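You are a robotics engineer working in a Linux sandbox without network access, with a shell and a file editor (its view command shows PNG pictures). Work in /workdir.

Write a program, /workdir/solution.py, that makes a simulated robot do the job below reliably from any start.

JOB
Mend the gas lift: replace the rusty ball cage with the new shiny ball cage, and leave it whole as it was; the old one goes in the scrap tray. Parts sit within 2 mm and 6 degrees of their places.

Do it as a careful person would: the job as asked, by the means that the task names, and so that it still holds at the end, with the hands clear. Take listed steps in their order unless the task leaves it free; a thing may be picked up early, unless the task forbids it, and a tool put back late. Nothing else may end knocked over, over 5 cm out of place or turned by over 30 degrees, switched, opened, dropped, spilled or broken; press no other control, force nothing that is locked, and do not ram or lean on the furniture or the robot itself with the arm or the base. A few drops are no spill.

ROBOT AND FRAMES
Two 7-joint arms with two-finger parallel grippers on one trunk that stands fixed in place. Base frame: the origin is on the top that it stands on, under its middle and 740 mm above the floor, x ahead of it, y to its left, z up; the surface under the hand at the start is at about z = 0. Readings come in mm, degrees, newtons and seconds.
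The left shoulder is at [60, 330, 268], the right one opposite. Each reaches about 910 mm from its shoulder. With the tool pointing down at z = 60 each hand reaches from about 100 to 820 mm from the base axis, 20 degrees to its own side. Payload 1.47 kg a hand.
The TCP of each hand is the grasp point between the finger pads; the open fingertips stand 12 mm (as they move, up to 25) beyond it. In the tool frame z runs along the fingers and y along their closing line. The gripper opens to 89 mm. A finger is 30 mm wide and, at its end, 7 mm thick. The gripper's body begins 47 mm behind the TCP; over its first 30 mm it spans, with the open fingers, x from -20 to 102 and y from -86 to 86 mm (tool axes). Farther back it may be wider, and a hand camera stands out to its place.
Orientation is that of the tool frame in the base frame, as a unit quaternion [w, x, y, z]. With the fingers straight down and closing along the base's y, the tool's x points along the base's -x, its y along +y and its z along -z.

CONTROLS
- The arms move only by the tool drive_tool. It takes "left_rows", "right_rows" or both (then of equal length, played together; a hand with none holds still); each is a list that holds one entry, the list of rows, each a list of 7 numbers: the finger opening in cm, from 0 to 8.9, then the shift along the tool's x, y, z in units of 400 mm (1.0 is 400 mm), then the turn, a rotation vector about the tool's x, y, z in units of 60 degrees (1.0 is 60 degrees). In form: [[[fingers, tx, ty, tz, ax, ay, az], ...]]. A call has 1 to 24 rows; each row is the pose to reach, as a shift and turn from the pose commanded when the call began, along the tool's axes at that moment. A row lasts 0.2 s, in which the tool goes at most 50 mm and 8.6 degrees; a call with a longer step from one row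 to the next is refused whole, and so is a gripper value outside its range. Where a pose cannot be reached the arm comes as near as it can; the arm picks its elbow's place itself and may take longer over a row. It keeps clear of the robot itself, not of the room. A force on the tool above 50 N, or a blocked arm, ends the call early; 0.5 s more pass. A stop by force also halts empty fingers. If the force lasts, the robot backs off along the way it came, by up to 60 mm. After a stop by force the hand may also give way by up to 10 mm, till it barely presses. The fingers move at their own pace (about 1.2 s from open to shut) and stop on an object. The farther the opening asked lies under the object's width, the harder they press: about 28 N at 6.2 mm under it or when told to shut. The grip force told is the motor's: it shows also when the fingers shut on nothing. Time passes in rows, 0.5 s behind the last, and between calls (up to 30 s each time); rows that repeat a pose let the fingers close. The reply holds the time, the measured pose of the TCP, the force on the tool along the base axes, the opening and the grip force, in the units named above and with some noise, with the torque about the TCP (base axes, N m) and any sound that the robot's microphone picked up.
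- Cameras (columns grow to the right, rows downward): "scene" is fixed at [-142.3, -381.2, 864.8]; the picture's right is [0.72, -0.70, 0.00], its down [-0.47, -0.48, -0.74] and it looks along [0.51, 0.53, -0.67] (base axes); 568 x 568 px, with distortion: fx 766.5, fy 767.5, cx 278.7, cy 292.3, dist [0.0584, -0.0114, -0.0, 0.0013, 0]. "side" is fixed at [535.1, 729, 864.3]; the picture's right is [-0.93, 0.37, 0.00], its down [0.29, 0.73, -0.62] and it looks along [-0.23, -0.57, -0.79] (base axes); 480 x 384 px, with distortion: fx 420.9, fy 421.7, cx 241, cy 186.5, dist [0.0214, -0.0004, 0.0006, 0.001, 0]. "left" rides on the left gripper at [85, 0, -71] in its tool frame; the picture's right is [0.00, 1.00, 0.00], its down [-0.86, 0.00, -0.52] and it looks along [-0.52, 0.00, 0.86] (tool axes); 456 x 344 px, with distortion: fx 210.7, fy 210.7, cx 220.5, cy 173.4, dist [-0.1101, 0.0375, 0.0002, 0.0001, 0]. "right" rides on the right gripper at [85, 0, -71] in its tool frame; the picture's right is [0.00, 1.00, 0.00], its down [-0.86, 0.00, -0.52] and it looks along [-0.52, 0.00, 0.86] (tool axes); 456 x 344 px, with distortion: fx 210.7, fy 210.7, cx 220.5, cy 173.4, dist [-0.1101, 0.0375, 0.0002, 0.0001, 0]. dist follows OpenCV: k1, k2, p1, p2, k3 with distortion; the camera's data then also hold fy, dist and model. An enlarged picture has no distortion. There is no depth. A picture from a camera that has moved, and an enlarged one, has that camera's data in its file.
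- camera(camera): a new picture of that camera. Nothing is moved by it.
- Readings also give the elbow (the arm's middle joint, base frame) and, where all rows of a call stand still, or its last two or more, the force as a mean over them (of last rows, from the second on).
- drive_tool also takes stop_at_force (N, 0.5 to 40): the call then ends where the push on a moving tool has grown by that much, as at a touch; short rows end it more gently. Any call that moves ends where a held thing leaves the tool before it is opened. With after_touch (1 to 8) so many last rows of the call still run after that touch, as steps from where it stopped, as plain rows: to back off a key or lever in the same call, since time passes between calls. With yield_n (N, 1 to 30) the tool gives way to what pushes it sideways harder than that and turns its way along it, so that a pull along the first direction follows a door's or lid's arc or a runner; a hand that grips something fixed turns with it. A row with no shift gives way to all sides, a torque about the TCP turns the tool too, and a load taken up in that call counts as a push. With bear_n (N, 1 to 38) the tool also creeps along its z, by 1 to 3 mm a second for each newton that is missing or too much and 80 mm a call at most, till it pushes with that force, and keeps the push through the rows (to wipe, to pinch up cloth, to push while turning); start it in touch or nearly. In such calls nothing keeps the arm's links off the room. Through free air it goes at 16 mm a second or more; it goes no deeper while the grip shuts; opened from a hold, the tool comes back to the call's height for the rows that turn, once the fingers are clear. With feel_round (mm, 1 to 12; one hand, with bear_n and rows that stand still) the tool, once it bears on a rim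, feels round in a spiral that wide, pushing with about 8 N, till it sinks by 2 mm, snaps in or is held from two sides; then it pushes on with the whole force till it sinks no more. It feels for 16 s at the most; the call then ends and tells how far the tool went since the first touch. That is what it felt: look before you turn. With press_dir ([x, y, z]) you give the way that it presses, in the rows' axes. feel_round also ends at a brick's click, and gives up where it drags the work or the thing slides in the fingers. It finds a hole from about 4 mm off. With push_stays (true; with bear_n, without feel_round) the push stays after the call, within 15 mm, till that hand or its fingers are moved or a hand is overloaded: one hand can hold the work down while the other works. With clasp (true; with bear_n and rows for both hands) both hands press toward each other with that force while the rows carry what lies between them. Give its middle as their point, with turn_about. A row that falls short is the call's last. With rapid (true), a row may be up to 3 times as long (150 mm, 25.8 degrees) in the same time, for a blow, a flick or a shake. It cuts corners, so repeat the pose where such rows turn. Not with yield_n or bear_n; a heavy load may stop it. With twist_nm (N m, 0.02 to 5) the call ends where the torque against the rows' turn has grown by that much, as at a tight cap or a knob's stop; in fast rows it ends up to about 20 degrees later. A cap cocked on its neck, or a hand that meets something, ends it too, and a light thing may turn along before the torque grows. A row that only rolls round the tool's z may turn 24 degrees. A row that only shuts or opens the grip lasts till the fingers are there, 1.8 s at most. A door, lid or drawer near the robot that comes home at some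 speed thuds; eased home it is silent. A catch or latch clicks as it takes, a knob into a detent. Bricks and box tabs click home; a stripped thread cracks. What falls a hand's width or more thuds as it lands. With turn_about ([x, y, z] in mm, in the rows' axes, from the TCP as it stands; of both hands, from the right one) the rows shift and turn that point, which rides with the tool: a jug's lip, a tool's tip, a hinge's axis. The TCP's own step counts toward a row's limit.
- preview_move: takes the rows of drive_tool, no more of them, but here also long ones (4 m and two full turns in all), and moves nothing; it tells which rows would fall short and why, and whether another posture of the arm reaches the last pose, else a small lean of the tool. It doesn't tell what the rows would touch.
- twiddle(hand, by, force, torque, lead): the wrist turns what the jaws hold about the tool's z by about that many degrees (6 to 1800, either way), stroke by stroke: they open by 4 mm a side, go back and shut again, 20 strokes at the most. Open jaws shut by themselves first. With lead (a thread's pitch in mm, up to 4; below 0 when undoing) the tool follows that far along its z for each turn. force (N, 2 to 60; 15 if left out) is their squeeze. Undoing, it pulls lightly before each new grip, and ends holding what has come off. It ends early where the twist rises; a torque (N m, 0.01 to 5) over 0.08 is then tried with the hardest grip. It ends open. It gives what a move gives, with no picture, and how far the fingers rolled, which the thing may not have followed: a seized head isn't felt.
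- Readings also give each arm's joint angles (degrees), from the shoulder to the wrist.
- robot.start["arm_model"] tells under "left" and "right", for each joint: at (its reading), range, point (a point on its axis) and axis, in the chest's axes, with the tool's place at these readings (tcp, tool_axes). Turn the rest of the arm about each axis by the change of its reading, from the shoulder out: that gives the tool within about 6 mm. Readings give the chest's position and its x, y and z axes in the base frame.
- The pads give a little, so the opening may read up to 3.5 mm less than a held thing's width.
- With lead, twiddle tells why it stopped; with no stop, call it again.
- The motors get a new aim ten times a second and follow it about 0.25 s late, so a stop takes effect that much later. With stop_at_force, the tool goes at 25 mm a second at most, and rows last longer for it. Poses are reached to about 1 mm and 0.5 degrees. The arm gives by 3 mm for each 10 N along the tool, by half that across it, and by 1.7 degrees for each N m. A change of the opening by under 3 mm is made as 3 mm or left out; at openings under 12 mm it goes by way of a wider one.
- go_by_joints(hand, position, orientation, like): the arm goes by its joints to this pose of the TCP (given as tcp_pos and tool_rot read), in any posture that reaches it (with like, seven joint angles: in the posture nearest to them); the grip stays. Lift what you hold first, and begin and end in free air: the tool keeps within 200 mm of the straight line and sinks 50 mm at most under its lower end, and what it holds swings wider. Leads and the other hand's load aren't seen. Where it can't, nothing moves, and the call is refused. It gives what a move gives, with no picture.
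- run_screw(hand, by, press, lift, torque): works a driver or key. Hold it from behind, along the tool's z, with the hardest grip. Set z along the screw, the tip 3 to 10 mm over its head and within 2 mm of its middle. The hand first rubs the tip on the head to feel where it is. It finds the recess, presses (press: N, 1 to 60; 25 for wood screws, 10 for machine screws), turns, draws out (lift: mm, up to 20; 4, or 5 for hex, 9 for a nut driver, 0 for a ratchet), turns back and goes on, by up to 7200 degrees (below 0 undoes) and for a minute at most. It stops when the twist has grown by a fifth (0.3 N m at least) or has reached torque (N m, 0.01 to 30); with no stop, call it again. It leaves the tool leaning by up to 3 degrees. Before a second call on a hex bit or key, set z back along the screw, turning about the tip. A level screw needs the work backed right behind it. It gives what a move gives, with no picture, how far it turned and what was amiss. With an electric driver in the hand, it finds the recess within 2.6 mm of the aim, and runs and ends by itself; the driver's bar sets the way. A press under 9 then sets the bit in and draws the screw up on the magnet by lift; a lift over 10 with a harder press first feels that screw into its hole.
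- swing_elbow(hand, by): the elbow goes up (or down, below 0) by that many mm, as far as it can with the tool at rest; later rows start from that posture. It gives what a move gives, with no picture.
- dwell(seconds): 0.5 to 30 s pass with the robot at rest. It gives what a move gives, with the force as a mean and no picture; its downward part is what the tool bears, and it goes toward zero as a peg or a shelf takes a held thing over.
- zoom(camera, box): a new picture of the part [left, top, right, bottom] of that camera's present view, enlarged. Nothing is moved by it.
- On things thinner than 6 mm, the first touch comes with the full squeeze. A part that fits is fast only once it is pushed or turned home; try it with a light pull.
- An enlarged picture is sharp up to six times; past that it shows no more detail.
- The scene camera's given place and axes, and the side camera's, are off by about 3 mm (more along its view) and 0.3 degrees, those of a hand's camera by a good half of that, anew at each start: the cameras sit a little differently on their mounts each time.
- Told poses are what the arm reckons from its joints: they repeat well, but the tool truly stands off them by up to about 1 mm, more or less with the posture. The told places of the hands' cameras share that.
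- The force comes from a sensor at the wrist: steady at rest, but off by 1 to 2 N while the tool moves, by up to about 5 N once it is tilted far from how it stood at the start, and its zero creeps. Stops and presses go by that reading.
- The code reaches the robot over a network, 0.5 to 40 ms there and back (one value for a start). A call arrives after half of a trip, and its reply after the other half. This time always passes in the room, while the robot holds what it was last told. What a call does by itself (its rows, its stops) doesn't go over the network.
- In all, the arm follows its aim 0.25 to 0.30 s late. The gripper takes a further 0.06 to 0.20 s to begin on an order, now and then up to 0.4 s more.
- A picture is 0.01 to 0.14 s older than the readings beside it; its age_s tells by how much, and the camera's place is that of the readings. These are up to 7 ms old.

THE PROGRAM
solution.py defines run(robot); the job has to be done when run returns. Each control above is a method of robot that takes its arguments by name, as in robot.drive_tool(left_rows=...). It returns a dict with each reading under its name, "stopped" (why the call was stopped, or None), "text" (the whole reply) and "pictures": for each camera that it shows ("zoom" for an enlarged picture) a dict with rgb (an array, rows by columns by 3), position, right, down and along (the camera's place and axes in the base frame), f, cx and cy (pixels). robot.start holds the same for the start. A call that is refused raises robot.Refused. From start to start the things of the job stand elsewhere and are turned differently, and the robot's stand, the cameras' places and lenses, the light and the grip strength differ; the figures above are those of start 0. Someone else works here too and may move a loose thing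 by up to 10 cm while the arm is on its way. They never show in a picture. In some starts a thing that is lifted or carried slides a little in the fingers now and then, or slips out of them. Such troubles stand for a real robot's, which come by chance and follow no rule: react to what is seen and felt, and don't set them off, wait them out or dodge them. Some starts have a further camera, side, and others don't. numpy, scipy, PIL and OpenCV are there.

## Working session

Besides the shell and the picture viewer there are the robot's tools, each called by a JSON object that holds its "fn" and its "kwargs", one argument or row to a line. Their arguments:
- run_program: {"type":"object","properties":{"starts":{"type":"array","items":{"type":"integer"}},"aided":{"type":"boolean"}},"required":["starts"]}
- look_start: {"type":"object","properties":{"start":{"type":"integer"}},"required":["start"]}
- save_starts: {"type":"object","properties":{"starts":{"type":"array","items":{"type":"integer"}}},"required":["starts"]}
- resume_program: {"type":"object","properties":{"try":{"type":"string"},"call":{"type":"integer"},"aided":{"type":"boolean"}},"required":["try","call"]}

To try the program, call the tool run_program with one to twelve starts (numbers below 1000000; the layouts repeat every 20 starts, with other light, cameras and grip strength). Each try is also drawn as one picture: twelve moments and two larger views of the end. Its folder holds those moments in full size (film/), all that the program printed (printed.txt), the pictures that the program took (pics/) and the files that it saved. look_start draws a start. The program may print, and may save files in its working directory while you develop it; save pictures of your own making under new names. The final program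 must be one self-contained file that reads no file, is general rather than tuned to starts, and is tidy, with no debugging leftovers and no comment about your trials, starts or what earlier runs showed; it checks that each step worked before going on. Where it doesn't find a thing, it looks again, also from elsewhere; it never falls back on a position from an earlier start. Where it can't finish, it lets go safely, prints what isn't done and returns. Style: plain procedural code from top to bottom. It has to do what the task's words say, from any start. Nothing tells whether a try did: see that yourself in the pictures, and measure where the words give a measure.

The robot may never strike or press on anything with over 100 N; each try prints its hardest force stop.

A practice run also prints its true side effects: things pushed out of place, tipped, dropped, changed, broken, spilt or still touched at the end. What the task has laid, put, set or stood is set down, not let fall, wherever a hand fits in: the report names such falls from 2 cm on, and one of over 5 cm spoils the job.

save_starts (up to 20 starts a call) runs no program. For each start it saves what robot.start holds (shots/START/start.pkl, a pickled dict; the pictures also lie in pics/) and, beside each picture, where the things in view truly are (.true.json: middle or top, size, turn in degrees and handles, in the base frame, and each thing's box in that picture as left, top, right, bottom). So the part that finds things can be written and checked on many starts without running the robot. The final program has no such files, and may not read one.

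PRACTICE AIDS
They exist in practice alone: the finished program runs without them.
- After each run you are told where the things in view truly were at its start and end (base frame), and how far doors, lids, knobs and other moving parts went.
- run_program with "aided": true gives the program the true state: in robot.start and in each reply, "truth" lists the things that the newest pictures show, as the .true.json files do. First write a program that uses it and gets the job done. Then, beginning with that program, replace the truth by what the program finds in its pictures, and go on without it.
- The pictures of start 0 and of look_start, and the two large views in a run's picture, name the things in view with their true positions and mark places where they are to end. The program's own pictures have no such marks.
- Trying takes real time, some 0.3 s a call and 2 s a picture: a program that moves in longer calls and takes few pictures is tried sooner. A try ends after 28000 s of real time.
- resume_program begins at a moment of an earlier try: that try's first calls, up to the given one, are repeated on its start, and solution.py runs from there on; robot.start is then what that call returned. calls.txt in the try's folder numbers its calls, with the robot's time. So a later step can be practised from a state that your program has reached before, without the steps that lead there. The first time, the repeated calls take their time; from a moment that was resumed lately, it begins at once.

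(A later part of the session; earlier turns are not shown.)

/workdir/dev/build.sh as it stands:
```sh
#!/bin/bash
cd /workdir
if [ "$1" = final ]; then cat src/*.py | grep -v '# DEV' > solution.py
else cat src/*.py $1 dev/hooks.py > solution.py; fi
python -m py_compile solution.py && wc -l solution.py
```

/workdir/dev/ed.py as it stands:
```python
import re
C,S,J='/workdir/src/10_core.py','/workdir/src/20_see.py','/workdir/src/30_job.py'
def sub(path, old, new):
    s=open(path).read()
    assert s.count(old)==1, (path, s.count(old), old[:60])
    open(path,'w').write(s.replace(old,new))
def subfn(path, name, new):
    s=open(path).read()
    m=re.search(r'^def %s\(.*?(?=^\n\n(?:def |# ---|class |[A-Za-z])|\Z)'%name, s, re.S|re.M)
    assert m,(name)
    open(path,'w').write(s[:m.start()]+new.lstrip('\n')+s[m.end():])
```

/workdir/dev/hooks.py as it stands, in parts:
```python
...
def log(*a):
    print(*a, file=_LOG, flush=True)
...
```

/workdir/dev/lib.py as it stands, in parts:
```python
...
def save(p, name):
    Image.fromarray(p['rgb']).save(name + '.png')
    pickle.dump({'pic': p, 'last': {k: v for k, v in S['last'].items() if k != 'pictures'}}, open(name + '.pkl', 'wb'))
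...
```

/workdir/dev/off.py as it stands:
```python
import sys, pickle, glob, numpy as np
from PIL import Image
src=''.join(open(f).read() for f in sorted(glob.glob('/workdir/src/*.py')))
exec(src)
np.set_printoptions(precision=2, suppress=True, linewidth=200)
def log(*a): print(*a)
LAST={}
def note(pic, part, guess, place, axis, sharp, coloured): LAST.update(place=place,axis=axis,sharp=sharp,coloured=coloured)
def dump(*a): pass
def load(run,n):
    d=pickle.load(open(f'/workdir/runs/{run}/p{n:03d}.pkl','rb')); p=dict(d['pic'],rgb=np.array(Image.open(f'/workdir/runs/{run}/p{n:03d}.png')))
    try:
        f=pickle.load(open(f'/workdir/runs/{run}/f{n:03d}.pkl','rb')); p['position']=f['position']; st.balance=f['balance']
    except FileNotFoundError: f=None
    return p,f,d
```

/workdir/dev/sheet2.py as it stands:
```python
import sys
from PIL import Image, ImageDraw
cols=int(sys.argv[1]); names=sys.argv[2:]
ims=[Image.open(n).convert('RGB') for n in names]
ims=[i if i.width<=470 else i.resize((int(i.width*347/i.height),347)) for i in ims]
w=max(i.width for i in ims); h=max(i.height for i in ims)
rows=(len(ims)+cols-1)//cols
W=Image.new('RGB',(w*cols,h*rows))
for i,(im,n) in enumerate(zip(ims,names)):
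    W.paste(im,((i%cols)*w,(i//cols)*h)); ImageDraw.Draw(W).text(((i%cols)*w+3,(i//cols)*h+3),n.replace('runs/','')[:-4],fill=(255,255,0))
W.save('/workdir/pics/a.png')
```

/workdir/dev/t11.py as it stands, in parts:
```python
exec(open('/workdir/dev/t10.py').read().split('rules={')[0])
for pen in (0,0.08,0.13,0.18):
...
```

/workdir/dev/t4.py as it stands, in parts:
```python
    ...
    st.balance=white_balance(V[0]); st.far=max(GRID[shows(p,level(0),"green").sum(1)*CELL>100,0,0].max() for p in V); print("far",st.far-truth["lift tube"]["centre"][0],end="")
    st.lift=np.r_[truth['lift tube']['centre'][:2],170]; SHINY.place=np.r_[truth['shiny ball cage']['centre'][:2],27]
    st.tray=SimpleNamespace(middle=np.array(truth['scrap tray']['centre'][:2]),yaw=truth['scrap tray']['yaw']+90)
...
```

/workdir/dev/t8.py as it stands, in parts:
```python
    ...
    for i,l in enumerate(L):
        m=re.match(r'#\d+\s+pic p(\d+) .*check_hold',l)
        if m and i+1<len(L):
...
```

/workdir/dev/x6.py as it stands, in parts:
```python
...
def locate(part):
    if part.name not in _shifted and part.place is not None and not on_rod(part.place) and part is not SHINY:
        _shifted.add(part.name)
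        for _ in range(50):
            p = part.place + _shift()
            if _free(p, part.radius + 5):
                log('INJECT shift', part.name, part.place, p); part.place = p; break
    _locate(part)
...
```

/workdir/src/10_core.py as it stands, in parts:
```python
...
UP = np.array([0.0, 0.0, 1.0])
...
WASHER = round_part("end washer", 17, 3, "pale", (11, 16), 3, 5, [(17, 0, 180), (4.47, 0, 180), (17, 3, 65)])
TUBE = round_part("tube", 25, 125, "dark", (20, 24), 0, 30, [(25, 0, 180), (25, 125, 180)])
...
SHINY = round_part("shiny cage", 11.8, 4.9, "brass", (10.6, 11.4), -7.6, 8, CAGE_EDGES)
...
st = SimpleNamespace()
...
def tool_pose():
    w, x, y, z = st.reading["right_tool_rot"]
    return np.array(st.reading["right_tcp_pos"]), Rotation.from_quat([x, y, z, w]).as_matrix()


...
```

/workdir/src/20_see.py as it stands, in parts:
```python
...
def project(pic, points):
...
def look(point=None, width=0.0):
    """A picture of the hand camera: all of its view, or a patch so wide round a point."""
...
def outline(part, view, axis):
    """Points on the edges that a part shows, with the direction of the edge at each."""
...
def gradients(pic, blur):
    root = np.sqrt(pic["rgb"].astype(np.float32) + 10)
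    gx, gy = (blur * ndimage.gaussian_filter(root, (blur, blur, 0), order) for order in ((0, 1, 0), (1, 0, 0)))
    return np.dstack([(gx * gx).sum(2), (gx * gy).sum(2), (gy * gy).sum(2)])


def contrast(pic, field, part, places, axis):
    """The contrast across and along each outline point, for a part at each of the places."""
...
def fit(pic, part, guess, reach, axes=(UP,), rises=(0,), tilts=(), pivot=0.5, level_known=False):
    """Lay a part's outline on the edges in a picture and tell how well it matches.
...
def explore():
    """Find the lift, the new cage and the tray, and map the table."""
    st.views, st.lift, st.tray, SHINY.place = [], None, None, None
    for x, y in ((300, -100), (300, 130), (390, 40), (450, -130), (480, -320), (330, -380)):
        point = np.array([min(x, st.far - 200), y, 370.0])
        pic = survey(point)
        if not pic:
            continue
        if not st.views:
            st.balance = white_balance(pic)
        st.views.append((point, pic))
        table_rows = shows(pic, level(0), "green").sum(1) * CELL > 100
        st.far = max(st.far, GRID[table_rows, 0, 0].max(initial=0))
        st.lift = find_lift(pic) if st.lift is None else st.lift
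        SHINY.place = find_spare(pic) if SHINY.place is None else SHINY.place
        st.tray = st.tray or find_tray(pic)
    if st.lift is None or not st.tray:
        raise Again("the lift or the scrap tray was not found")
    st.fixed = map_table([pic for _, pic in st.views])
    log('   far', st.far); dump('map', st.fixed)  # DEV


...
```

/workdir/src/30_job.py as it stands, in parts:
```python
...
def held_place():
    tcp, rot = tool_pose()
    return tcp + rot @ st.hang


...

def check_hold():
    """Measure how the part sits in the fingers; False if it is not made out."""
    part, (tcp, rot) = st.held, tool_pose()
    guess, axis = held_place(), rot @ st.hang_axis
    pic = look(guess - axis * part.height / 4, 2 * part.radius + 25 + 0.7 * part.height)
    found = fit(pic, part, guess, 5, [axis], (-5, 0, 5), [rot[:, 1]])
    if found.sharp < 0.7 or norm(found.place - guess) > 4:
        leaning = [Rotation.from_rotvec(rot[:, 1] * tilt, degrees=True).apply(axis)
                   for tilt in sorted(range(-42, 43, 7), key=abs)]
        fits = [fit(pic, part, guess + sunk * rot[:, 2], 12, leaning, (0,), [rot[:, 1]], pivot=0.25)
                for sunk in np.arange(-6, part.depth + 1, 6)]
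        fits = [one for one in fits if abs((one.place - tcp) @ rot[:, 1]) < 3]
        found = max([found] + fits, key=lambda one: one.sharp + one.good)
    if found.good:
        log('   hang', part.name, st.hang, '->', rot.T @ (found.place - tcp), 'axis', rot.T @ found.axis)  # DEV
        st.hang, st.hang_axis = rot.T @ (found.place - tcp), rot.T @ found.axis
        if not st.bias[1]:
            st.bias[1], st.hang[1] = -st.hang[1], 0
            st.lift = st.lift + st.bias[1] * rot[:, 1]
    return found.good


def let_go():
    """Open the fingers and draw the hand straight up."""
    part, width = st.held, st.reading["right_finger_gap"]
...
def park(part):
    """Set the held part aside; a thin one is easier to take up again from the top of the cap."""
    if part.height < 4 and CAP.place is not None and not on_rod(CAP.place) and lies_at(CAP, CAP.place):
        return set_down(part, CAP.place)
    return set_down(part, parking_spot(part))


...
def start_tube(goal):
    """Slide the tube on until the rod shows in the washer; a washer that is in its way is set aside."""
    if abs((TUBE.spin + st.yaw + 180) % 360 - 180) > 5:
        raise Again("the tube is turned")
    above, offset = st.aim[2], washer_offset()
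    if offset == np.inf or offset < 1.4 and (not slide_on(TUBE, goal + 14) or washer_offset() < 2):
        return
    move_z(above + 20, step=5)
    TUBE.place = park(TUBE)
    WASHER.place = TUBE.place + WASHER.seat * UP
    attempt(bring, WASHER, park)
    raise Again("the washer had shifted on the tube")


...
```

```bash
cd /workdir; python - <<'EOF'
import sys; sys.path.insert(0,'/workdir/dev')
from ed import *
subfn(J,'check_hold','''def check_hold():
    """Measure how the part sits in the fingers; False if it is not made out.

    A part slides more readily than it tilts, so a tilted outline has to match clearly better.
    """
    part, (tcp, rot) = st.held, tool_pose()
    guess, axis, hinge = held_place(), rot @ st.hang_axis, rot[:, 1]
    pic = look(guess - axis * part.height / 4, 2 * part.radius + 25 + 0.7 * part.height)
    found = fit(pic, part, guess, 5, [axis], (-5, 0, 5), [hinge])
    if found.sharp < 0.7 or norm(found.place - guess) > 4:
        leaning = [Rotation.from_rotvec(hinge * tilt, degrees=True).apply(axis)
                   for tilt in sorted(range(-42, 43, 7), key=abs)]
        fits = [fit(pic, part, guess + sunk * rot[:, 2], reach, axes, (0,), [hinge], pivot=0.25)
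                for reach, axes in ((5, [axis]), (12, leaning)) for sunk in np.arange(-6, part.depth + 1, 6)]
        fits = [one for one in fits if abs((one.place - tcp) @ hinge) < 3]
        found = max([found] + fits, key=lambda one: one.sharp - 0.15 * (one.axis @ axis < 0.998))
    if found.good:
        log('   hang', part.name, st.hang, '->', rot.T @ (found.place - tcp), 'axis', rot.T @ found.axis)  # DEV
        st.hang, st.hang_axis = rot.T @ (found.place - tcp), rot.T @ found.axis
        if not st.bias[1]:
            st.bias[1], st.hang[1] = -st.hang[1], 0
            st.lift = st.lift + st.bias[1] * hinge
    return found.good
''')
EOF
grep -hE "washer off" runs/03[3-8]_*/log.txt | awk -F'[][]' '{print $2}' | awk '{d=sqrt($1*$1+$2*$2); b=(d<0.7)?"<0.7":(d<1.4)?"<1.4":(d<3)?"<3":">3"; c[b]++} END{for(k in c) print k,c[k]}'; n=$(grep -n "washer off" runs/038_start139/log.txt | head -1 | cut -d: -f1); sed -n "$((n-26)),$((n))p" runs/038_start139/log.txt | cut -c1-200
```

```text
<3 3
<0.7 56
>3 15
<1.4 18
#257   pic p054 attempt>mount>bring>locate>locate>search>inspect>hover
   FIT p054 tube guess=[ 398.66 -130.03  121.93] got=[ 398.83 -129.88  124.12] axis=[0. 0. 1.] sharp=0.99 col=1.00
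#259 [280.1] attempt>mount>bring>locate>locate>search>inspect>hover>fly>drive r p=[399.5, -129.9, 183.2] ypr=[-7.6  0.2  0.2] F=[0.2, -0.2, 0.5] g=59.5/0.0 J=[  10  -12   20  137    5   55 -146]
#260   pic p055 attempt>mount>bring>locate>locate>search>inspect>hover
   FIT p055 tube guess=[ 398.83 -129.88  124.12] got=[ 398.72 -129.8   124.38] axis=[0. 0. 1.] sharp=1.00 col=1.00
#262 [281.2] attempt>mount>bring>take>grip>set_fingers>drive r p=[399.5, -129.9, 183.4] ypr=[-7.6  0.2  0.2] F=[0.2, -0.2, 0.5] g=59.5/0.1 J=[  10  -12   20  137    5   55 -146]
#263 [282.4] attempt>mount>bring>take>grip>fly>drive r p=[398.7, -130.0, 151.9] ypr=[-7.6  0.4  0.2] F=[0.1, 0.1, 0.4] g=59.5/0.1 J=[  10   -9   20  140    4   49 -146]
#264 [284.3] attempt>mount>bring>take>grip>lower>move_z>drive r p=[399.1, -129.8, 122.0] ypr=[-7.6  0.2  0.2] F=[0.1, -0.2, 0.5] g=59.5/0.1 J=[  10   -5   20  142    3   44 -144]
#265 [286.1] attempt>mount>bring>take>grip>lower>move_z>drive r p=[399.4, -129.6, 116.6] ypr=[-7.6  0.2  0.2] F=[0.0, -0.2, 0.5] g=59.5/0.0 J=[  10   -5   20  142    3   42 -144]
#266 [287.1] attempt>mount>bring>take>grip>trim>drive r p=[399.4, -129.6, 116.7] ypr=[-7.6  0.2  0.2] F=[0.2, -0.1, 0.4] g=59.5/0.1 J=[  10   -5   20  142    3   42 -144]
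#267 [288.1] attempt>mount>bring>take>grip>trim>drive r p=[399.3, -129.7, 117.6] ypr=[-7.6  0.2  0.2] F=[0.1, 0.0, 0.4] g=59.5/0.0 J=[  10   -5   20  142    3   43 -144]
#268 [289.8] attempt>mount>bring>take>grip>set_fingers>drive r p=[399.4, -129.9, 117.6] ypr=[-7.6  0.3  0.3] F=[0.1, -0.6, 0.6] g=49.7/27.8 J=[  10   -5   20  142    3   43 -144]
#269 [291.5] attempt>mount>bring>take>move_z>drive r p=[399.1, -129.6, 141.7] ypr=[-7.6  0.2  0.2] F=[0.1, 0.0, -2.8] g=49.1/27.2 J=[  10   -8   20  140    4   47 -145]
#270   pic p056 attempt>mount>bring>take>check_hold
   FIT p056 tube guess=[ 398.42 -129.48  148.48] got=[ 398.6  -129.28  148.57] axis=[-0.  0.  1.] sharp=0.90 col=0.94
   hang tube [ 0.71  0.05 -6.77] -> [ 0.56  0.27 -6.87] axis [ 0.    0.01 -1.  ]
#271 [294.1] attempt>mount>bring>thread>fly>drive r p=[398.8, -130.4, 334.7] ypr=[-7.6  0.2  0.2] F=[0.0, -0.1, -2.6] g=49.1/27.6 J=[  11  -17   16  116    5   80 -146]
#272 [297.2] attempt>mount>bring>thread>fly>drive r p=[278.1, 198.4, 334.6] ypr=[-7.6  0.1  0.2] F=[0.0, 0.0, -2.6] g=49.1/27.3 J=[ 37  24  42  74 -16  88 -96]
#273 [298.2] attempt>mount>bring>thread>fly>drive r p=[278.0, 198.6, 328.8] ypr=[-7.6  0.1  0.2] F=[0.1, 0.0, -2.7] g=49.1/26.4 J=[ 37  24  42  75 -16  87 -96]
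#274   pic p057 attempt>mount>bring>thread>check_hold
   FIT p057 tube guess=[277.49 198.92 335.67] got=[277.28 198.57 335.63] axis=[-0.02  0.    1.  ] sharp=0.81 col=0.92
   hang tube [ 0.56  0.27 -6.87] -> [ 0.73 -0.1  -6.83] axis [ 0.02  0.01 -1.  ]
#275 [299.5] attempt>mount>bring>thread>drive r p=[278.7, 198.4, 309.2] ypr=[-7.6  0.1  0.2] F=[0.0, 0.1, -2.5] g=49.1/27.5 J=[ 36  24  42  79 -15  83 -95]
#276 [300.5] attempt>mount>bring>thread>trim>drive r p=[278.2, 199.8, 309.3] ypr=[-7.6  0.1  0.2] F=[0.2, -0.2, -2.7] g=49.1/27.8 J=[ 36  24  42  78 -15  83 -95]
#277   pic p058 attempt>mount>bring>thread>start_tube>washer_offset
   FIT p058 end washer guess=[277.48 199.77 319.13] got=[271.18 198.14 319.13] axis=[0. 0. 1.] sharp=0.99 col=1.00
   washer off [-6.3  -1.63  0.  ] spin 0.06789953335847887
```

```bash
cd /workdir; cat > dev/t12.py <<'EOF'
import pickle,glob,re,os,numpy as np
for run in sorted(glob.glob('/workdir/runs/03[3478]_*')):
    L={int(m[1]):m[2] for m in re.finditer(r'pic p(\d+) (\S*)',open(run+'/log.txt').read())}
    out=[];last=None
    for n in sorted(L):
        d=pickle.load(open(f'{run}/p{n:03d}.pkl','rb'))
        T={t['name']:t for t in d['truth'] or []}
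        if 'lift tube' in T and 'end washer' in T:
            a,b=np.array(T['lift tube']['centre']),np.array(T['end washer']['centre'])
            if T['lift tube']['tilt']>3 or abs(b[2]-a[2]-64)>3: continue
            off=np.hypot(*(b-a)[:2])
            if last is not None and off-last[0]>1.9: out.append(f"{last[0]:.1f}->{off:.1f} p{last[1]}({'>'.join(L[last[1]].split('>')[-3:])}) p{n}({'>'.join(L[n].split('>')[-3:])})")
            last=(off,n)
    if out: print(run[-12:],*out)
EOF
python dev/t12.py | cut -c1-250
```

```text
/034_start93 0.0->5.4 p44(take>take>check_hold) p45(bring>thread>check_hold)
037_start134 0.0->5.7 p14(locate>inspect>hover) p15(attempt>take>check_hold)
038_start139 1.0->7.1 p57(bring>thread>check_hold) p58(thread>start_tube>washer_offset)
```

```bash
cd /workdir; python - <<'EOF'
import sys; sys.path.insert(0,'/workdir/dev')
from ed import *
sub(J,'''    TUBE.place = park(TUBE)
    WASHER.place''','''    TUBE.place = park(TUBE)
    locate(TUBE)
    WASHER.place''')
import json,glob
for s in range(20):
    T={}
    for f in glob.glob(f'/workdir/shots/{s}/**/*.true.json',recursive=True):
        d=json.load(open(f))
        for t in (d if isinstance(d,list) else d.get('things',d.get('truth'))):
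            T[t['name']]=t
    print(s,{k[:9]:(v.get('centre') or v.get('top'))[:2] for k,v in T.items() if k in('lift tube','scrap tray','leaflet','sticky notes')}, [k for k in T if k not in ('lift tube','scrap tray','leaflet','sticky notes','shiny ball cage','end washer','retaining cap')])
EOF
awk 'length>115{print FILENAME":"FNR": "length}' src/*.py | head -20; python -m pyflakes --version
```

```text
0 {'lift tube': [375.0, 150.0], 'scrap tra': [425.0, -164.0], 'leaflet': [638.0, 270.0]} []
1 {'lift tube': [375.0, 100.0], 'scrap tra': [238.0, -118.0], 'leaflet': [570.0, 87.0]} []
2 {'lift tube': [275.0, 50.0], 'scrap tra': [247.0, -244.0], 'leaflet': [536.0, 104.0]} []
3 {'lift tube': [375.0, 0.0], 'scrap tra': [345.0, -252.0], 'leaflet': [627.0, 5.0]} []
4 {'lift tube': [375.0, -50.0], 'scrap tra': [265.0, -317.0], 'leaflet': [568.0, 60.0], 'sticky no': [665.0, -500.0]} []
5 {'lift tube': [375.0, 0.0], 'scrap tra': [481.0, -171.0], 'leaflet': [556.0, 127.0]} []
6 {'lift tube': [375.0, 0.0], 'scrap tra': [416.0, -157.0]} []
7 {'lift tube': [375.0, 50.0], 'scrap tra': [426.0, -129.0]} []
8 {'lift tube': [375.0, 0.0], 'scrap tra': [390.0, -247.0], 'leaflet': [627.0, 104.0]} []
9 {'lift tube': [375.0, 0.0], 'scrap tra': [180.0, -41.0], 'leaflet': [566.0, 82.0]} []
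10 {'lift tube': [275.0, 200.0], 'scrap tra': [175.0, -66.0], 'leaflet': [535.0, 210.0]} []
11 {'lift tube': [325.0, 100.0], 'scrap tra': [300.0, -143.0], 'leaflet': [610.0, 30.0]} []
12 {'lift tube': [375.0, 100.0], 'scrap tra': [300.0, -146.0], 'leaflet': [626.0, 118.0]} []
13 {'lift tube': [375.0, 100.0], 'scrap tra': [240.0, -183.0]} []
14 {'lift tube': [375.0, 50.0], 'scrap tra': [322.0, -239.0], 'leaflet': [642.0, 130.0]} []
15 {'lift tube': [175.0, 200.0], 'scrap tra': [137.0, -79.0], 'leaflet': [435.0, 214.0]} []
16 {'lift tube': [325.0, 150.0], 'scrap tra': [307.0, -127.0], 'leaflet': [589.0, 111.0]} []
17 {'lift tube': [375.0, 0.0], 'scrap tra': [273.0, -277.0], 'leaflet': [582.0, 122.0]} []
18 {'lift tube': [325.0, 50.0], 'scrap tra': [426.0, -216.0], 'leaflet': [481.0, 162.0]} []
19 {'lift tube': [275.0, 200.0], 'scrap tra': [266.0, -63.0], 'leaflet': [508.0, 150.0]} []
src/20_see.py:188: 128
python3.13: No module named pyflakes
```

```bash
cd /workdir; dev/build.sh; cat > dev/unused.py <<'EOF'
import ast,re,glob
src=''.join(l for f in sorted(glob.glob('/workdir/src/*.py')) for l in open(f) if '# DEV' not in l)
t=ast.parse(src)
names=[n.name for n in t.body if isinstance(n,(ast.FunctionDef,ast.ClassDef))]+[x.id for n in t.body if isinstance(n,ast.Assign) for x in n.targets if isinstance(x,ast.Name)]
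print('unused',[n for n in names if len(re.findall(r'\b'+n+r'\b',src))<2])
for f in t.body:
    if isinstance(f,ast.FunctionDef):
        st={n.id for n in ast.walk(f) if isinstance(n,ast.Name) and isinstance(n.ctx,ast.Store)}|{a.arg for a in f.args.args}
        ld={n.id for n in ast.walk(f) if isinstance(n,ast.Name) and isinstance(n.ctx,ast.Load)}
        if st-ld-{'_'}: print(f.name,st-ld)
print([c for c in re.findall(r'^    "(\w+)": \[',src,re.M) if src.count('"'+c+'"')<2])
print(len(src.split('\n')), max(len(l) for l in src.split('\n')))
EOF
python dev/unused.py
```

```text
1239 solution.py
unused ['run']
[]
1170 115
```

{"fn": "run_program", "kwargs": {
  "starts": [141,142,143,144,145,146,147,148,149,150,155,158],
  "aided": true
}}

```text
start 141: the program ran to its end; ended at 64 s after 88 calls; force stops 0; side effects: none; picture: runs/039_start141/film.png
truly, at the start (base frame, mm): shiny ball cage middle [305.0, -30.0, 25.0], turned -90.0 degrees; lift tube middle [375.0, 100.0, 107.0], turned -90.0 degrees; end washer middle [375.0, 100.0, 171.0], turned -90.0 degrees; retaining cap middle [375.0, 100.0, 183.0], turned -90.0 degrees; scrap tray top [238.0, -118.0, 4.0], turned 93.0 degrees; leaflet middle [570.0, 86.0, 133.0], turned -75.0 degrees; scrap tray middle [238.0, -118.0, 13.0], turned 93.0 degrees
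truly, at the end (base frame, mm): shiny ball cage middle [305.0, -30.0, 25.0], turned -90.0 degrees; lift tube middle [375.0, 100.0, 107.0], turned -90.0 degrees; end washer middle [375.0, 100.0, 171.0], turned -90.0 degrees; retaining cap middle [375.0, 100.0, 183.0], turned -90.0 degrees; scrap tray top [238.0, -118.0, 4.0], turned 93.0 degrees
Stopped: the shiny cage was not found within reach. Not done: finding the parts, taking off the cap, taking off the tube, taking off the upper race, scrapping the rusty cage, seating the lower race, seating the shiny cage, seating the upper race, seating the tube, seating the end washer, seating the cap, the last look.

start 142: the program ran to its end; ended at 279 s after 260 calls; force stops 0; side effects: none; picture: runs/039_start142/film.png
truly, at the start (base frame, mm): shiny ball cage middle [205.0, -80.0, 25.0], turned -90.0 degrees; lift tube middle [275.0, 50.0, 107.0], turned -90.0 degrees; end washer middle [275.0, 50.0, 171.0], turned -90.0 degrees; retaining cap middle [275.0, 50.0, 183.0], turned -90.0 degrees; scrap tray top [247.0, -244.0, 4.0], turned -66.0 degrees; leaflet middle [536.0, 104.0, 133.0], turned -83.0 degrees
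truly, at the end (base frame, mm): shiny ball cage middle [275.0, 50.0, 160.0], turned -88.0 degrees; lift tube middle [275.0, 50.0, 107.0], turned -90.0 degrees; end washer middle [275.0, 50.0, 171.0], turned -90.0 degrees; retaining cap middle [275.0, 50.0, 183.0], turned -89.0 degrees; rusty ball cage middle [249.0, -247.0, 7.0], turned -88.0 degrees; scrap tray top [247.0, -244.0, 4.0], turned -66.0 degrees; scrap tray middle [247.0, -244.0, 13.0], turned -66.0 degrees; leaflet middle [536.0, 104.0, 133.0], turned -83.0 degrees; pen pot middle [595.0, 540.0, 49.0], turned -90.0 degrees
Done.

start 143: the program ran to its end; ended at 284 s after 257 calls; force stops 0; side effects: none; picture: runs/039_start143/film.png
truly, at the start (base frame, mm): shiny ball cage middle [305.0, -130.0, 25.0], turned -90.0 degrees; lift tube middle [375.0, 0.0, 107.0], turned -90.0 degrees; end washer middle [375.0, 0.0, 171.0], turned -90.0 degrees; retaining cap middle [375.0, 0.0, 183.0], turned -90.0 degrees; scrap tray top [345.0, -252.0, 4.0], turned -85.0 degrees; leaflet middle [627.0, 5.0, 133.0], turned -75.0 degrees
truly, at the end (base frame, mm): shiny ball cage middle [375.0, 0.0, 160.0], turned -89.0 degrees; lift tube middle [375.0, 0.0, 107.0], turned -86.0 degrees; end washer middle [375.0, 0.0, 171.0], turned -86.0 degrees; retaining cap middle [375.0, 0.0, 183.0], turned -89.0 degrees; rusty ball cage middle [344.0, -253.0, 7.0], turned -90.0 degrees; scrap tray top [345.0, -252.0, 4.0], turned -85.0 degrees; scrap tray middle [345.0, -252.0, 13.0], turned -85.0 degrees; leaflet middle [627.0, 5.0, 133.0], turned -75.0 degrees
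Done.

start 144: the program ran to its end; ended at 292 s after 268 calls; force stops 0; side effects: none; picture: runs/039_start144/film.png
truly, at the start (base frame, mm): shiny ball cage middle [305.0, -180.0, 25.0], turned -90.0 degrees; lift tube middle [375.0, -50.0, 107.0], turned -90.0 degrees; end washer middle [375.0, -50.0, 171.0], turned -90.0 degrees; retaining cap middle [375.0, -50.0, 183.0], turned -90.0 degrees; scrap tray top [265.0, -317.0, 4.0], turned -75.0 degrees; leaflet middle [568.0, 60.0, 133.0], turned -87.0 degrees; scrap tray middle [265.0, -317.0, 13.0], turned -75.0 degrees
truly, at the end (base frame, mm): shiny ball cage middle [375.0, -50.0, 160.0], turned -87.0 degrees; lift tube middle [375.0, -50.0, 107.0], turned -90.0 degrees; end washer middle [375.0, -50.0, 171.0], turned -90.0 degrees; retaining cap middle [375.0, -50.0, 183.0], turned -89.0 degrees; rusty ball cage middle [265.0, -318.0, 7.0], turned -88.0 degrees; scrap tray top [265.0, -317.0, 4.0], turned -75.0 degrees; leaflet middle [568.0, 60.0, 133.0], turned -87.0 degrees; scrap tray middle [265.0, -317.0, 13.0], turned -75.0 degrees
Done.

start 145: the program ran to its end; ended at 337 s after 296 calls; force stops 0; side effects: none; picture: runs/039_start145/film.png
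truly, at the start (base frame, mm): shiny ball cage middle [305.0, -130.0, 25.0], turned -90.0 degrees; lift tube middle [375.0, 0.0, 107.0], turned -90.0 degrees; end washer middle [375.0, 0.0, 171.0], turned -90.0 degrees; retaining cap middle [375.0, 0.0, 183.0], turned -90.0 degrees; scrap tray top [481.0, -171.0, 4.0], turned -94.0 degrees; leaflet middle [556.0, 127.0, 133.0], turned -93.0 degrees
truly, at the end (base frame, mm): shiny ball cage middle [375.0, 0.0, 160.0], turned -86.0 degrees; lift tube middle [375.0, -1.0, 107.0], turned -89.0 degrees; end washer middle [375.0, 0.0, 171.0], turned -89.0 degrees; retaining cap middle [375.0, 0.0, 183.0], turned -89.0 degrees; rusty ball cage middle [485.0, -171.0, 7.0], turned -85.0 degrees; scrap tray top [481.0, -171.0, 4.0], turned -94.0 degrees; scrap tray middle [481.0, -171.0, 13.0], turned -94.0 degrees; leaflet middle [556.0, 127.0, 133.0], turned -93.0 degrees
Once more: the rusty cage did not come free.
Once more: the rusty cage did not come free.
Done.

start 146: the program ran to its end; ended at 332 s after 312 calls; force stops 0; side effects: none; picture: runs/039_start146/film.png
truly, at the start (base frame, mm): shiny ball cage middle [305.0, -130.0, 25.0], turned -90.0 degrees; lift tube middle [375.0, 0.0, 107.0], turned -90.0 degrees; end washer middle [375.0, 0.0, 171.0], turned -90.0 degrees; retaining cap middle [375.0, 0.0, 183.0], turned -90.0 degrees; scrap tray top [416.0, -157.0, 4.0], turned 28.0 degrees; leaflet middle [644.0, 44.0, 133.0], turned -85.0 degrees
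truly, at the end (base frame, mm): shiny ball cage middle [375.0, 0.0, 160.0], turned -89.0 degrees; lift tube middle [375.0, 0.0, 107.0], turned -90.0 degrees; end washer middle [375.0, 0.0, 171.0], turned -89.0 degrees; retaining cap middle [375.0, 0.0, 183.0], turned -89.0 degrees; rusty ball cage middle [416.0, -161.0, 7.0], turned -83.0 degrees; scrap tray top [416.0, -157.0, 4.0], turned 28.0 degrees; scrap tray middle [416.0, -157.0, 13.0], turned 28.0 degrees
Once more: the rusty cage did not come free.
Once more: the rusty cage did not come free.
Once more: the rusty cage did not come free.
Done.

start 147: the program ran to its end; ended at 287 s after 260 calls; force stops 0; side effects: none; picture: runs/039_start147/film.png
truly, at the start (base frame, mm): shiny ball cage middle [305.0, -80.0, 25.0], turned -90.0 degrees; lift tube middle [375.0, 50.0, 107.0], turned -90.0 degrees; end washer middle [375.0, 50.0, 171.0], turned -90.0 degrees; retaining cap middle [375.0, 50.0, 183.0], turned -90.0 degrees; scrap tray top [426.0, -129.0, 4.0], turned -122.0 degrees; leaflet middle [665.0, 134.0, 133.0], turned -91.0 degrees
truly, at the end (base frame, mm): shiny ball cage middle [375.0, 50.0, 160.0], turned -87.0 degrees; lift tube middle [375.0, 50.0, 107.0], turned -90.0 degrees; end washer middle [375.0, 50.0, 171.0], turned -90.0 degrees; retaining cap middle [375.0, 50.0, 183.0], turned -89.0 degrees; rusty ball cage middle [429.0, -132.0, 7.0], turned -89.0 degrees; scrap tray top [426.0, -129.0, 4.0], turned -122.0 degrees; scrap tray middle [426.0, -129.0, 13.0], turned -122.0 degrees
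Done.

start 148: the program ran to its end; ended at 303 s after 275 calls; force stops 0; side effects: none; picture: runs/039_start148/film.png
truly, at the start (base frame, mm): shiny ball cage middle [305.0, -130.0, 25.0], turned -90.0 degrees; lift tube middle [375.0, 0.0, 107.0], turned -90.0 degrees; end washer middle [375.0, 0.0, 171.0], turned -90.0 degrees; retaining cap middle [375.0, 0.0, 183.0], turned -90.0 degrees; scrap tray top [390.0, -247.0, 4.0], turned -52.0 degrees; scrap tray middle [390.0, -247.0, 13.0], turned -52.0 degrees; leaflet middle [627.0, 104.0, 133.0], turned -80.0 degrees
truly, at the end (base frame, mm): shiny ball cage middle [375.0, 0.0, 160.0], turned -89.0 degrees; lift tube middle [375.0, 0.0, 107.0], turned -86.0 degrees; end washer middle [375.0, 0.0, 171.0], turned -86.0 degrees; retaining cap middle [375.0, 0.0, 183.0], turned -89.0 degrees; rusty ball cage middle [392.0, -249.0, 7.0], turned -89.0 degrees; scrap tray top [390.0, -247.0, 4.0], turned -52.0 degrees; scrap tray middle [390.0, -247.0, 13.0], turned -52.0 degrees
Once more: the rusty cage did not come free.
Done.

start 149: the program ran to its end; ended at 409 s after 374 calls; force stops 0; side effects: none; picture: runs/039_start149/film.png
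truly, at the start (base frame, mm): shiny ball cage middle [305.0, -130.0, 25.0], turned -90.0 degrees; lift tube middle [375.0, 0.0, 107.0], turned -90.0 degrees; end washer middle [375.0, 0.0, 171.0], turned -90.0 degrees; retaining cap middle [375.0, 0.0, 183.0], turned -90.0 degrees; scrap tray top [180.0, -41.0, 4.0], turned -23.0 degrees; leaflet middle [566.0, 82.0, 133.0], turned -95.0 degrees
truly, at the end (base frame, mm): shiny ball cage middle [375.0, 0.0, 160.0], turned -85.0 degrees; lift tube middle [374.0, 0.0, 107.0], turned -86.0 degrees; end washer middle [375.0, 0.0, 171.0], turned -77.0 degrees; retaining cap middle [375.0, 0.0, 183.0], turned -89.0 degrees; rusty ball cage middle [179.0, -42.0, 7.0], turned -84.0 degrees; scrap tray top [180.0, -41.0, 4.0], turned -23.0 degrees; scrap tray middle [180.0, -41.0, 13.0], turned -23.0 degrees; leaflet middle [566.0, 82.0, 133.0], turned -95.0 degrees
Once more: the rusty cage did not come free.
Once more: the rusty cage did not come free.
Once more: the washer had shifted on the tube.
Done.

start 150: the program ran to its end; ended at 564 s after 480 calls; force stops 0; side effects: none; picture: runs/039_start150/film.png
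truly, at the start (base frame, mm): shiny ball cage middle [205.0, 70.0, 25.0], turned -90.0 degrees; lift tube middle [275.0, 200.0, 107.0], turned -90.0 degrees; end washer middle [275.0, 200.0, 171.0], turned -90.0 degrees; retaining cap middle [275.0, 200.0, 183.0], turned -90.0 degrees; scrap tray top [175.0, -66.0, 4.0], turned -118.0 degrees; leaflet middle [535.0, 210.0, 133.0], turned -81.0 degrees
truly, at the end (base frame, mm): shiny ball cage middle [275.0, 200.0, 160.0], turned -90.0 degrees; lift tube middle [275.0, 201.0, 107.0], turned -90.0 degrees; end washer middle [275.0, 200.0, 171.0], turned -90.0 degrees; retaining cap middle [275.0, 200.0, 183.0], turned -102.0 degrees; rusty ball cage middle [178.0, -69.0, 7.0], turned -89.0 degrees; scrap tray top [175.0, -66.0, 4.0], turned -118.0 degrees; scrap tray middle [175.0, -66.0, 13.0], turned -118.0 degrees
Once more: the cap slipped out of the fingers.
Once more: the cap has to be stood up first.
Once more: the cap lay in a tight place.
Once more: the cap lay in a tight place.
Once more: the cap has to be stood up first.
Once more: the cap has to be stood up first.
Once more: the cap has to be stood up first.
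Done.

start 155: the program ran to its end; ended at 295 s after 265 calls; force stops 0; side effects: none; picture: runs/039_start155/film.png
truly, at the start (base frame, mm): shiny ball cage middle [105.0, 70.0, 25.0], turned -90.0 degrees; lift tube middle [175.0, 200.0, 107.0], turned -90.0 degrees; end washer middle [175.0, 200.0, 171.0], turned -90.0 degrees; retaining cap middle [175.0, 200.0, 183.0], turned -90.0 degrees; scrap tray top [137.0, -79.0, 4.0], turned -80.0 degrees; leaflet middle [435.0, 214.0, 133.0], turned -83.0 degrees; pen pot middle [495.0, 690.0, 49.0], turned -90.0 degrees
truly, at the end (base frame, mm): shiny ball cage middle [175.0, 200.0, 160.0], turned -91.0 degrees; lift tube middle [175.0, 201.0, 107.0], turned -89.0 degrees; end washer middle [175.0, 200.0, 171.0], turned -89.0 degrees; retaining cap middle [175.0, 200.0, 183.0], turned -89.0 degrees; rusty ball cage middle [140.0, -79.0, 7.0], turned -89.0 degrees; scrap tray top [137.0, -79.0, 4.0], turned -80.0 degrees; scrap tray middle [137.0, -79.0, 13.0], turned -80.0 degrees; sticky notes middle [465.0, -250.0, 5.0], turned -98.0 degrees; leaflet middle [435.0, 214.0, 133.0], turned -83.0 degrees
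Done.

start 158: the program ran to its end; ended at 288 s after 259 calls; force stops 0; side effects: none; picture: runs/039_start158/film.png
truly, at the start (base frame, mm): shiny ball cage middle [255.0, -80.0, 25.0], turned -90.0 degrees; lift tube middle [325.0, 50.0, 107.0], turned -90.0 degrees; end washer middle [325.0, 50.0, 171.0], turned -90.0 degrees; retaining cap middle [325.0, 50.0, 183.0], turned -90.0 degrees; scrap tray top [426.0, -216.0, 4.0], turned -117.0 degrees; leaflet middle [481.0, 162.0, 133.0], turned -89.0 degrees; scrap tray middle [426.0, -216.0, 13.0], turned -117.0 degrees
truly, at the end (base frame, mm): shiny ball cage middle [325.0, 50.0, 160.0], turned -86.0 degrees; lift tube middle [325.0, 50.0, 107.0], turned -90.0 degrees; end washer middle [325.0, 50.0, 171.0], turned -90.0 degrees; retaining cap middle [325.0, 50.0, 183.0], turned -89.0 degrees; rusty ball cage middle [431.0, -219.0, 7.0], turned -86.0 degrees; scrap tray top [426.0, -216.0, 4.0], turned -117.0 degrees; scrap tray middle [426.0, -216.0, 13.0], turned -117.0 degrees; leaflet middle [481.0, 162.0, 133.0], turned -89.0 degrees
Done.
```

```bash
cd /workdir; grep -E "block|balance|FIT|CAL|tray|lift score" runs/039_start141/log.txt | cut -c1-170 | head -30; ls runs/039_start141/*.png | head -50 | xargs -n1 basename | tr '\n' ' '; python dev/sheet2.py 3 runs/039_start141/{p001,p003,p004,f009,f010,p009}.png
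```

```text
   balance [165. 169. 139.]
   lift score 0.4877577
   FIT p002 top of the lift guess=[370.  100.  172.8] got=[373.12 100.79 172.8 ] axis=[0. 0. 1.] sharp=0.72 col=0.54
   block score 0.9200492 [array([300., -34.,  27.])]
   tray [ 239. -118.] [134. 113.] 2
   FIT p008 top of the lift guess=[373.12 100.79 172.8 ] got=[371.64 100.85 173.84] axis=[0. 0. 1.] sharp=0.98 col=0.71
   CAL [371.64 100.85 169.04] [0.  0.  1.8]
   FIT p009 shiny cage guess=[300. -34.  27.] got=[304.6  -28.2   27.26] axis=[0. 0. 1.] sharp=0.38 col=0.48
   FIT p009 shiny cage guess=[301.07 -34.    30.21] got=[300.81 -30.07  30.75] axis=[-0.27 -0.44  0.86] sharp=0.34 col=0.21
   FIT p010 shiny cage guess=[300. -34.  27.] got=[307.53 -40.35   0.81] axis=[0. 0. 1.] sharp=0.66 col=0.64
   FIT p010 shiny cage guess=[301.07 -34.    30.21] got=[306.12 -32.66  17.76] axis=[-0.42 -0.02  0.91] sharp=0.52 col=0.58
   FIT p011 shiny cage guess=[307.53 -40.35   0.81] got=[307.3  -43.44   0.03] axis=[0. 0. 1.] sharp=0.44 col=0.48
   FIT p011 shiny cage guess=[308.6  -40.35   4.02] got=[306.68 -43.69   2.74] axis=[-0.   -0.45  0.89] sharp=0.40 col=0.45
   FIT p014 shiny cage guess=[  40.   -284.      4.14] got=[  27.54 -282.13    5.18] axis=[0. 0. 1.] sharp=0.28 col=0.63
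   FIT p014 shiny cage guess=[  41.07 -284.      7.35] got=[  37.05 -263.53   33.66] axis=[-0.  -0.1  1. ] sharp=0.58 col=0.97
   FIT p015 shiny cage guess=[  10.   -302.      4.14] got=[  17.19 -299.54   -6.46] axis=[0. 0. 1.] sharp=0.57 col=0.60
   FIT p015 shiny cage guess=[  11.07 -302.      7.35] got=[  24.47 -286.39    9.94] axis=[0.38 0.56 0.73] sharp=0.50 col=0.67
   FIT p016 shiny cage guess=[ 42.   280.     4.14] got=[ 31.42 277.34   8.6 ] axis=[0. 0. 1.] sharp=0.20 col=0.49
   FIT p016 shiny cage guess=[ 43.07 280.     7.35] got=[ 41.58 274.01  38.36] axis=[-0.14  0.12  0.98] sharp=0.52 col=0.73
   FIT p017 shiny cage guess=[ 10.   296.     4.14] got=[ 32.05 280.58  18.95] axis=[0. 0. 1.] sharp=0.54 col=0.64
   FIT p017 shiny cage guess=[ 11.07 296.     7.35] got=[ 33.32 280.12  21.61] axis=[0.74 0.33 0.58] sharp=0.53 col=0.81
   FIT p018 shiny cage guess=[  68.   -284.      4.14] got=[  84.45 -276.49   19.3 ] axis=[0. 0. 1.] sharp=0.51 col=0.64
   FIT p018 shiny cage guess=[  69.07 -284.      7.35] got=[  90.51 -261.87   35.42] axis=[ 0.02 -0.07  1.  ] sharp=0.52 col=0.63
   FIT p019 shiny cage guess=[370.   334.     4.14] got=[377.68 346.84   3.11] axis=[0. 0. 1.] sharp=0.31 col=0.25
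   FIT p019 shiny cage guess=[371.07 334.     7.35] got=[375.46 344.49   7.23] axis=[0.54 0.08 0.84] sharp=0.41 col=0.43
f002.png f008.png f009.png f010.png f011.png f014.png f015.png f016.png f017.png f018.png f019.png film.png map.png p001.png p002.png p003.png p004.png p005.png p006.png p007.png p008.png p009.png p010.png p011.png p012.png p013.png p014.png p015.png p016.png p017.png p018.png p019.png p020.png p021.png p022.png p023.png p024.png 
```

View /workdir/pics/a.png

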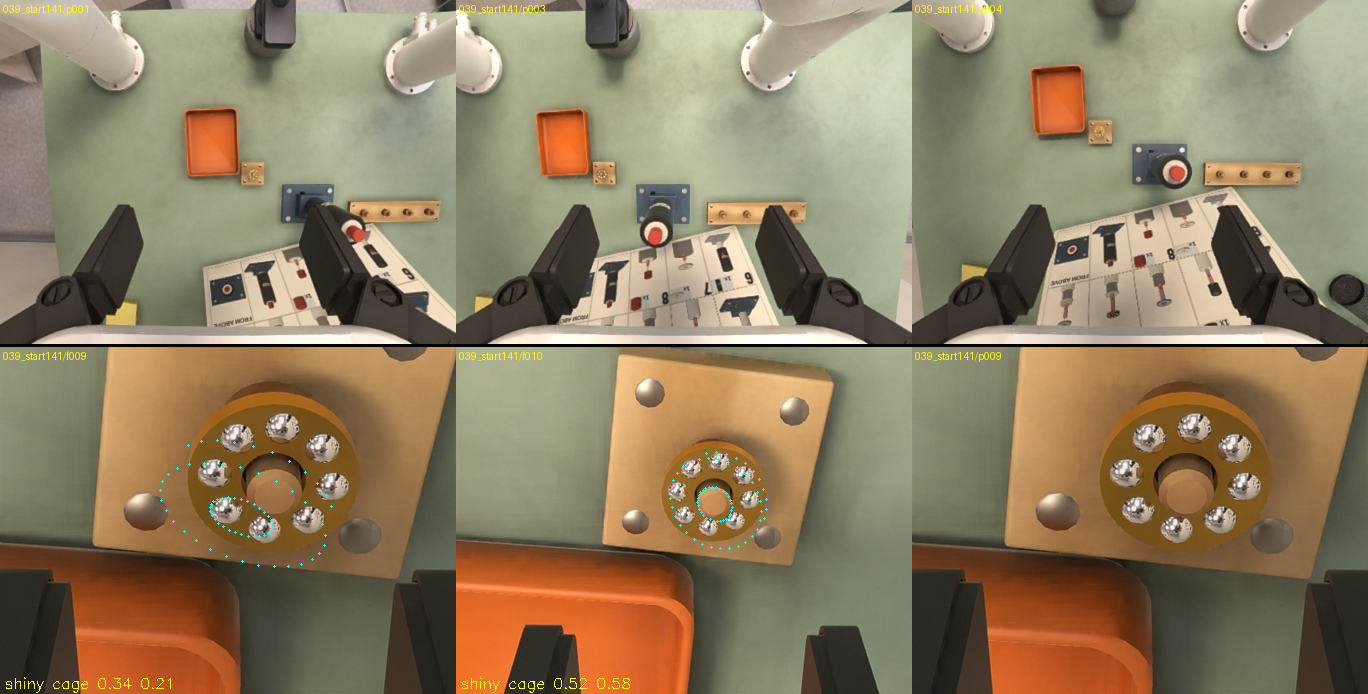

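```bash
cd /workdir; cat > dev/t13.py <<'EOF'
exec(open('/workdir/dev/off.py').read())
ims=[]
for n in (9,10):
    pic,f,d=load('039_start141',n)
    print([t['centre'] for t in d['truth'] if t['name'].startswith('shiny')], pic['position'])
    for g in ([302,-29,27.],[300,-34,27.],[303,-30,27.]):
        fo=fit(pic,SHINY,np.array(g),2 if g[0]>300 else 5)
        field=gradients(pic,1.2)
        print(n,g,fo.place,round(fo.sharp,2),np.sqrt(contrast(pic,field,SHINY,fo.place[None],UP)[0]).mean())
        im=pic['rgb'].copy()
        for u,v in project(pic,fo.place+outline(SHINY,pic['position']-fo.place,UP)[0]): cv2.circle(im,(int(u),int(v)),1,(0,255,255),-1)
        ims.append(im)
Image.fromarray(np.vstack([np.hstack(ims[:3]),np.hstack(ims[3:])])).save('/workdir/pics/a.png')
EOF
python dev/t13.py; grep -h -A1 "prepare>locate>inspect>hover" runs/03[5-9]_*/log.txt | grep FIT | sed 's/.*guess=//' | tr -d '[]' | sed 's/got=//; s/axis=.*sharp=//; s/col=//' | awk '{printf "%.1f %.1f %.1f %s\n",$4-$1,$5-$2,$6,$7}' | sort -k4 -n | head -14 | paste - -
```

```text
[[305.0, -30.0, 25.0]] [288.7   50.11 155.8 ]
9 [302, -29, 27.0] [304.58 -28.13  27.39] 0.38 0.6106218253905408
9 [300, -34, 27.0] [304.6  -28.2   27.26] 0.38 0.6106621007999217
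9 [303, -30, 27.0] [306.   -29.1   25.51] 0.42 0.6654650441776528
[[305.0, -30.0, 25.0]] [288.8   50.81 186.1 ]
10 [302, -29, 27.0] [306.65 -35.52  11.15] 0.62 0.8622881119433813
10 [300, -34, 27.0] [306.06 -30.82  21.33] 0.49 0.7984581419572034
10 [303, -30, 27.0] [306.65 -35.62  11.  ] 0.59 0.8645578564728637
-2.7 -0.5 25.6 0.35	1.1 -0.1 26.4 0.36
4.1 3.0 26.1 0.38	4.6 5.8 27.3 0.38
-0.2 -3.1 0.0 0.44	7.5 -6.4 0.8 0.66
2.5 0.8 26.5 0.85	3.4 3.4 26.2 0.85
-0.1 -0.0 26.4 0.86	-5.2 3.0 26.4 0.86
-0.0 0.0 26.4 0.87	-0.2 0.0 26.6 0.87
-0.4 1.4 27.1 0.87	-0.9 -2.3 26.5 0.87
```

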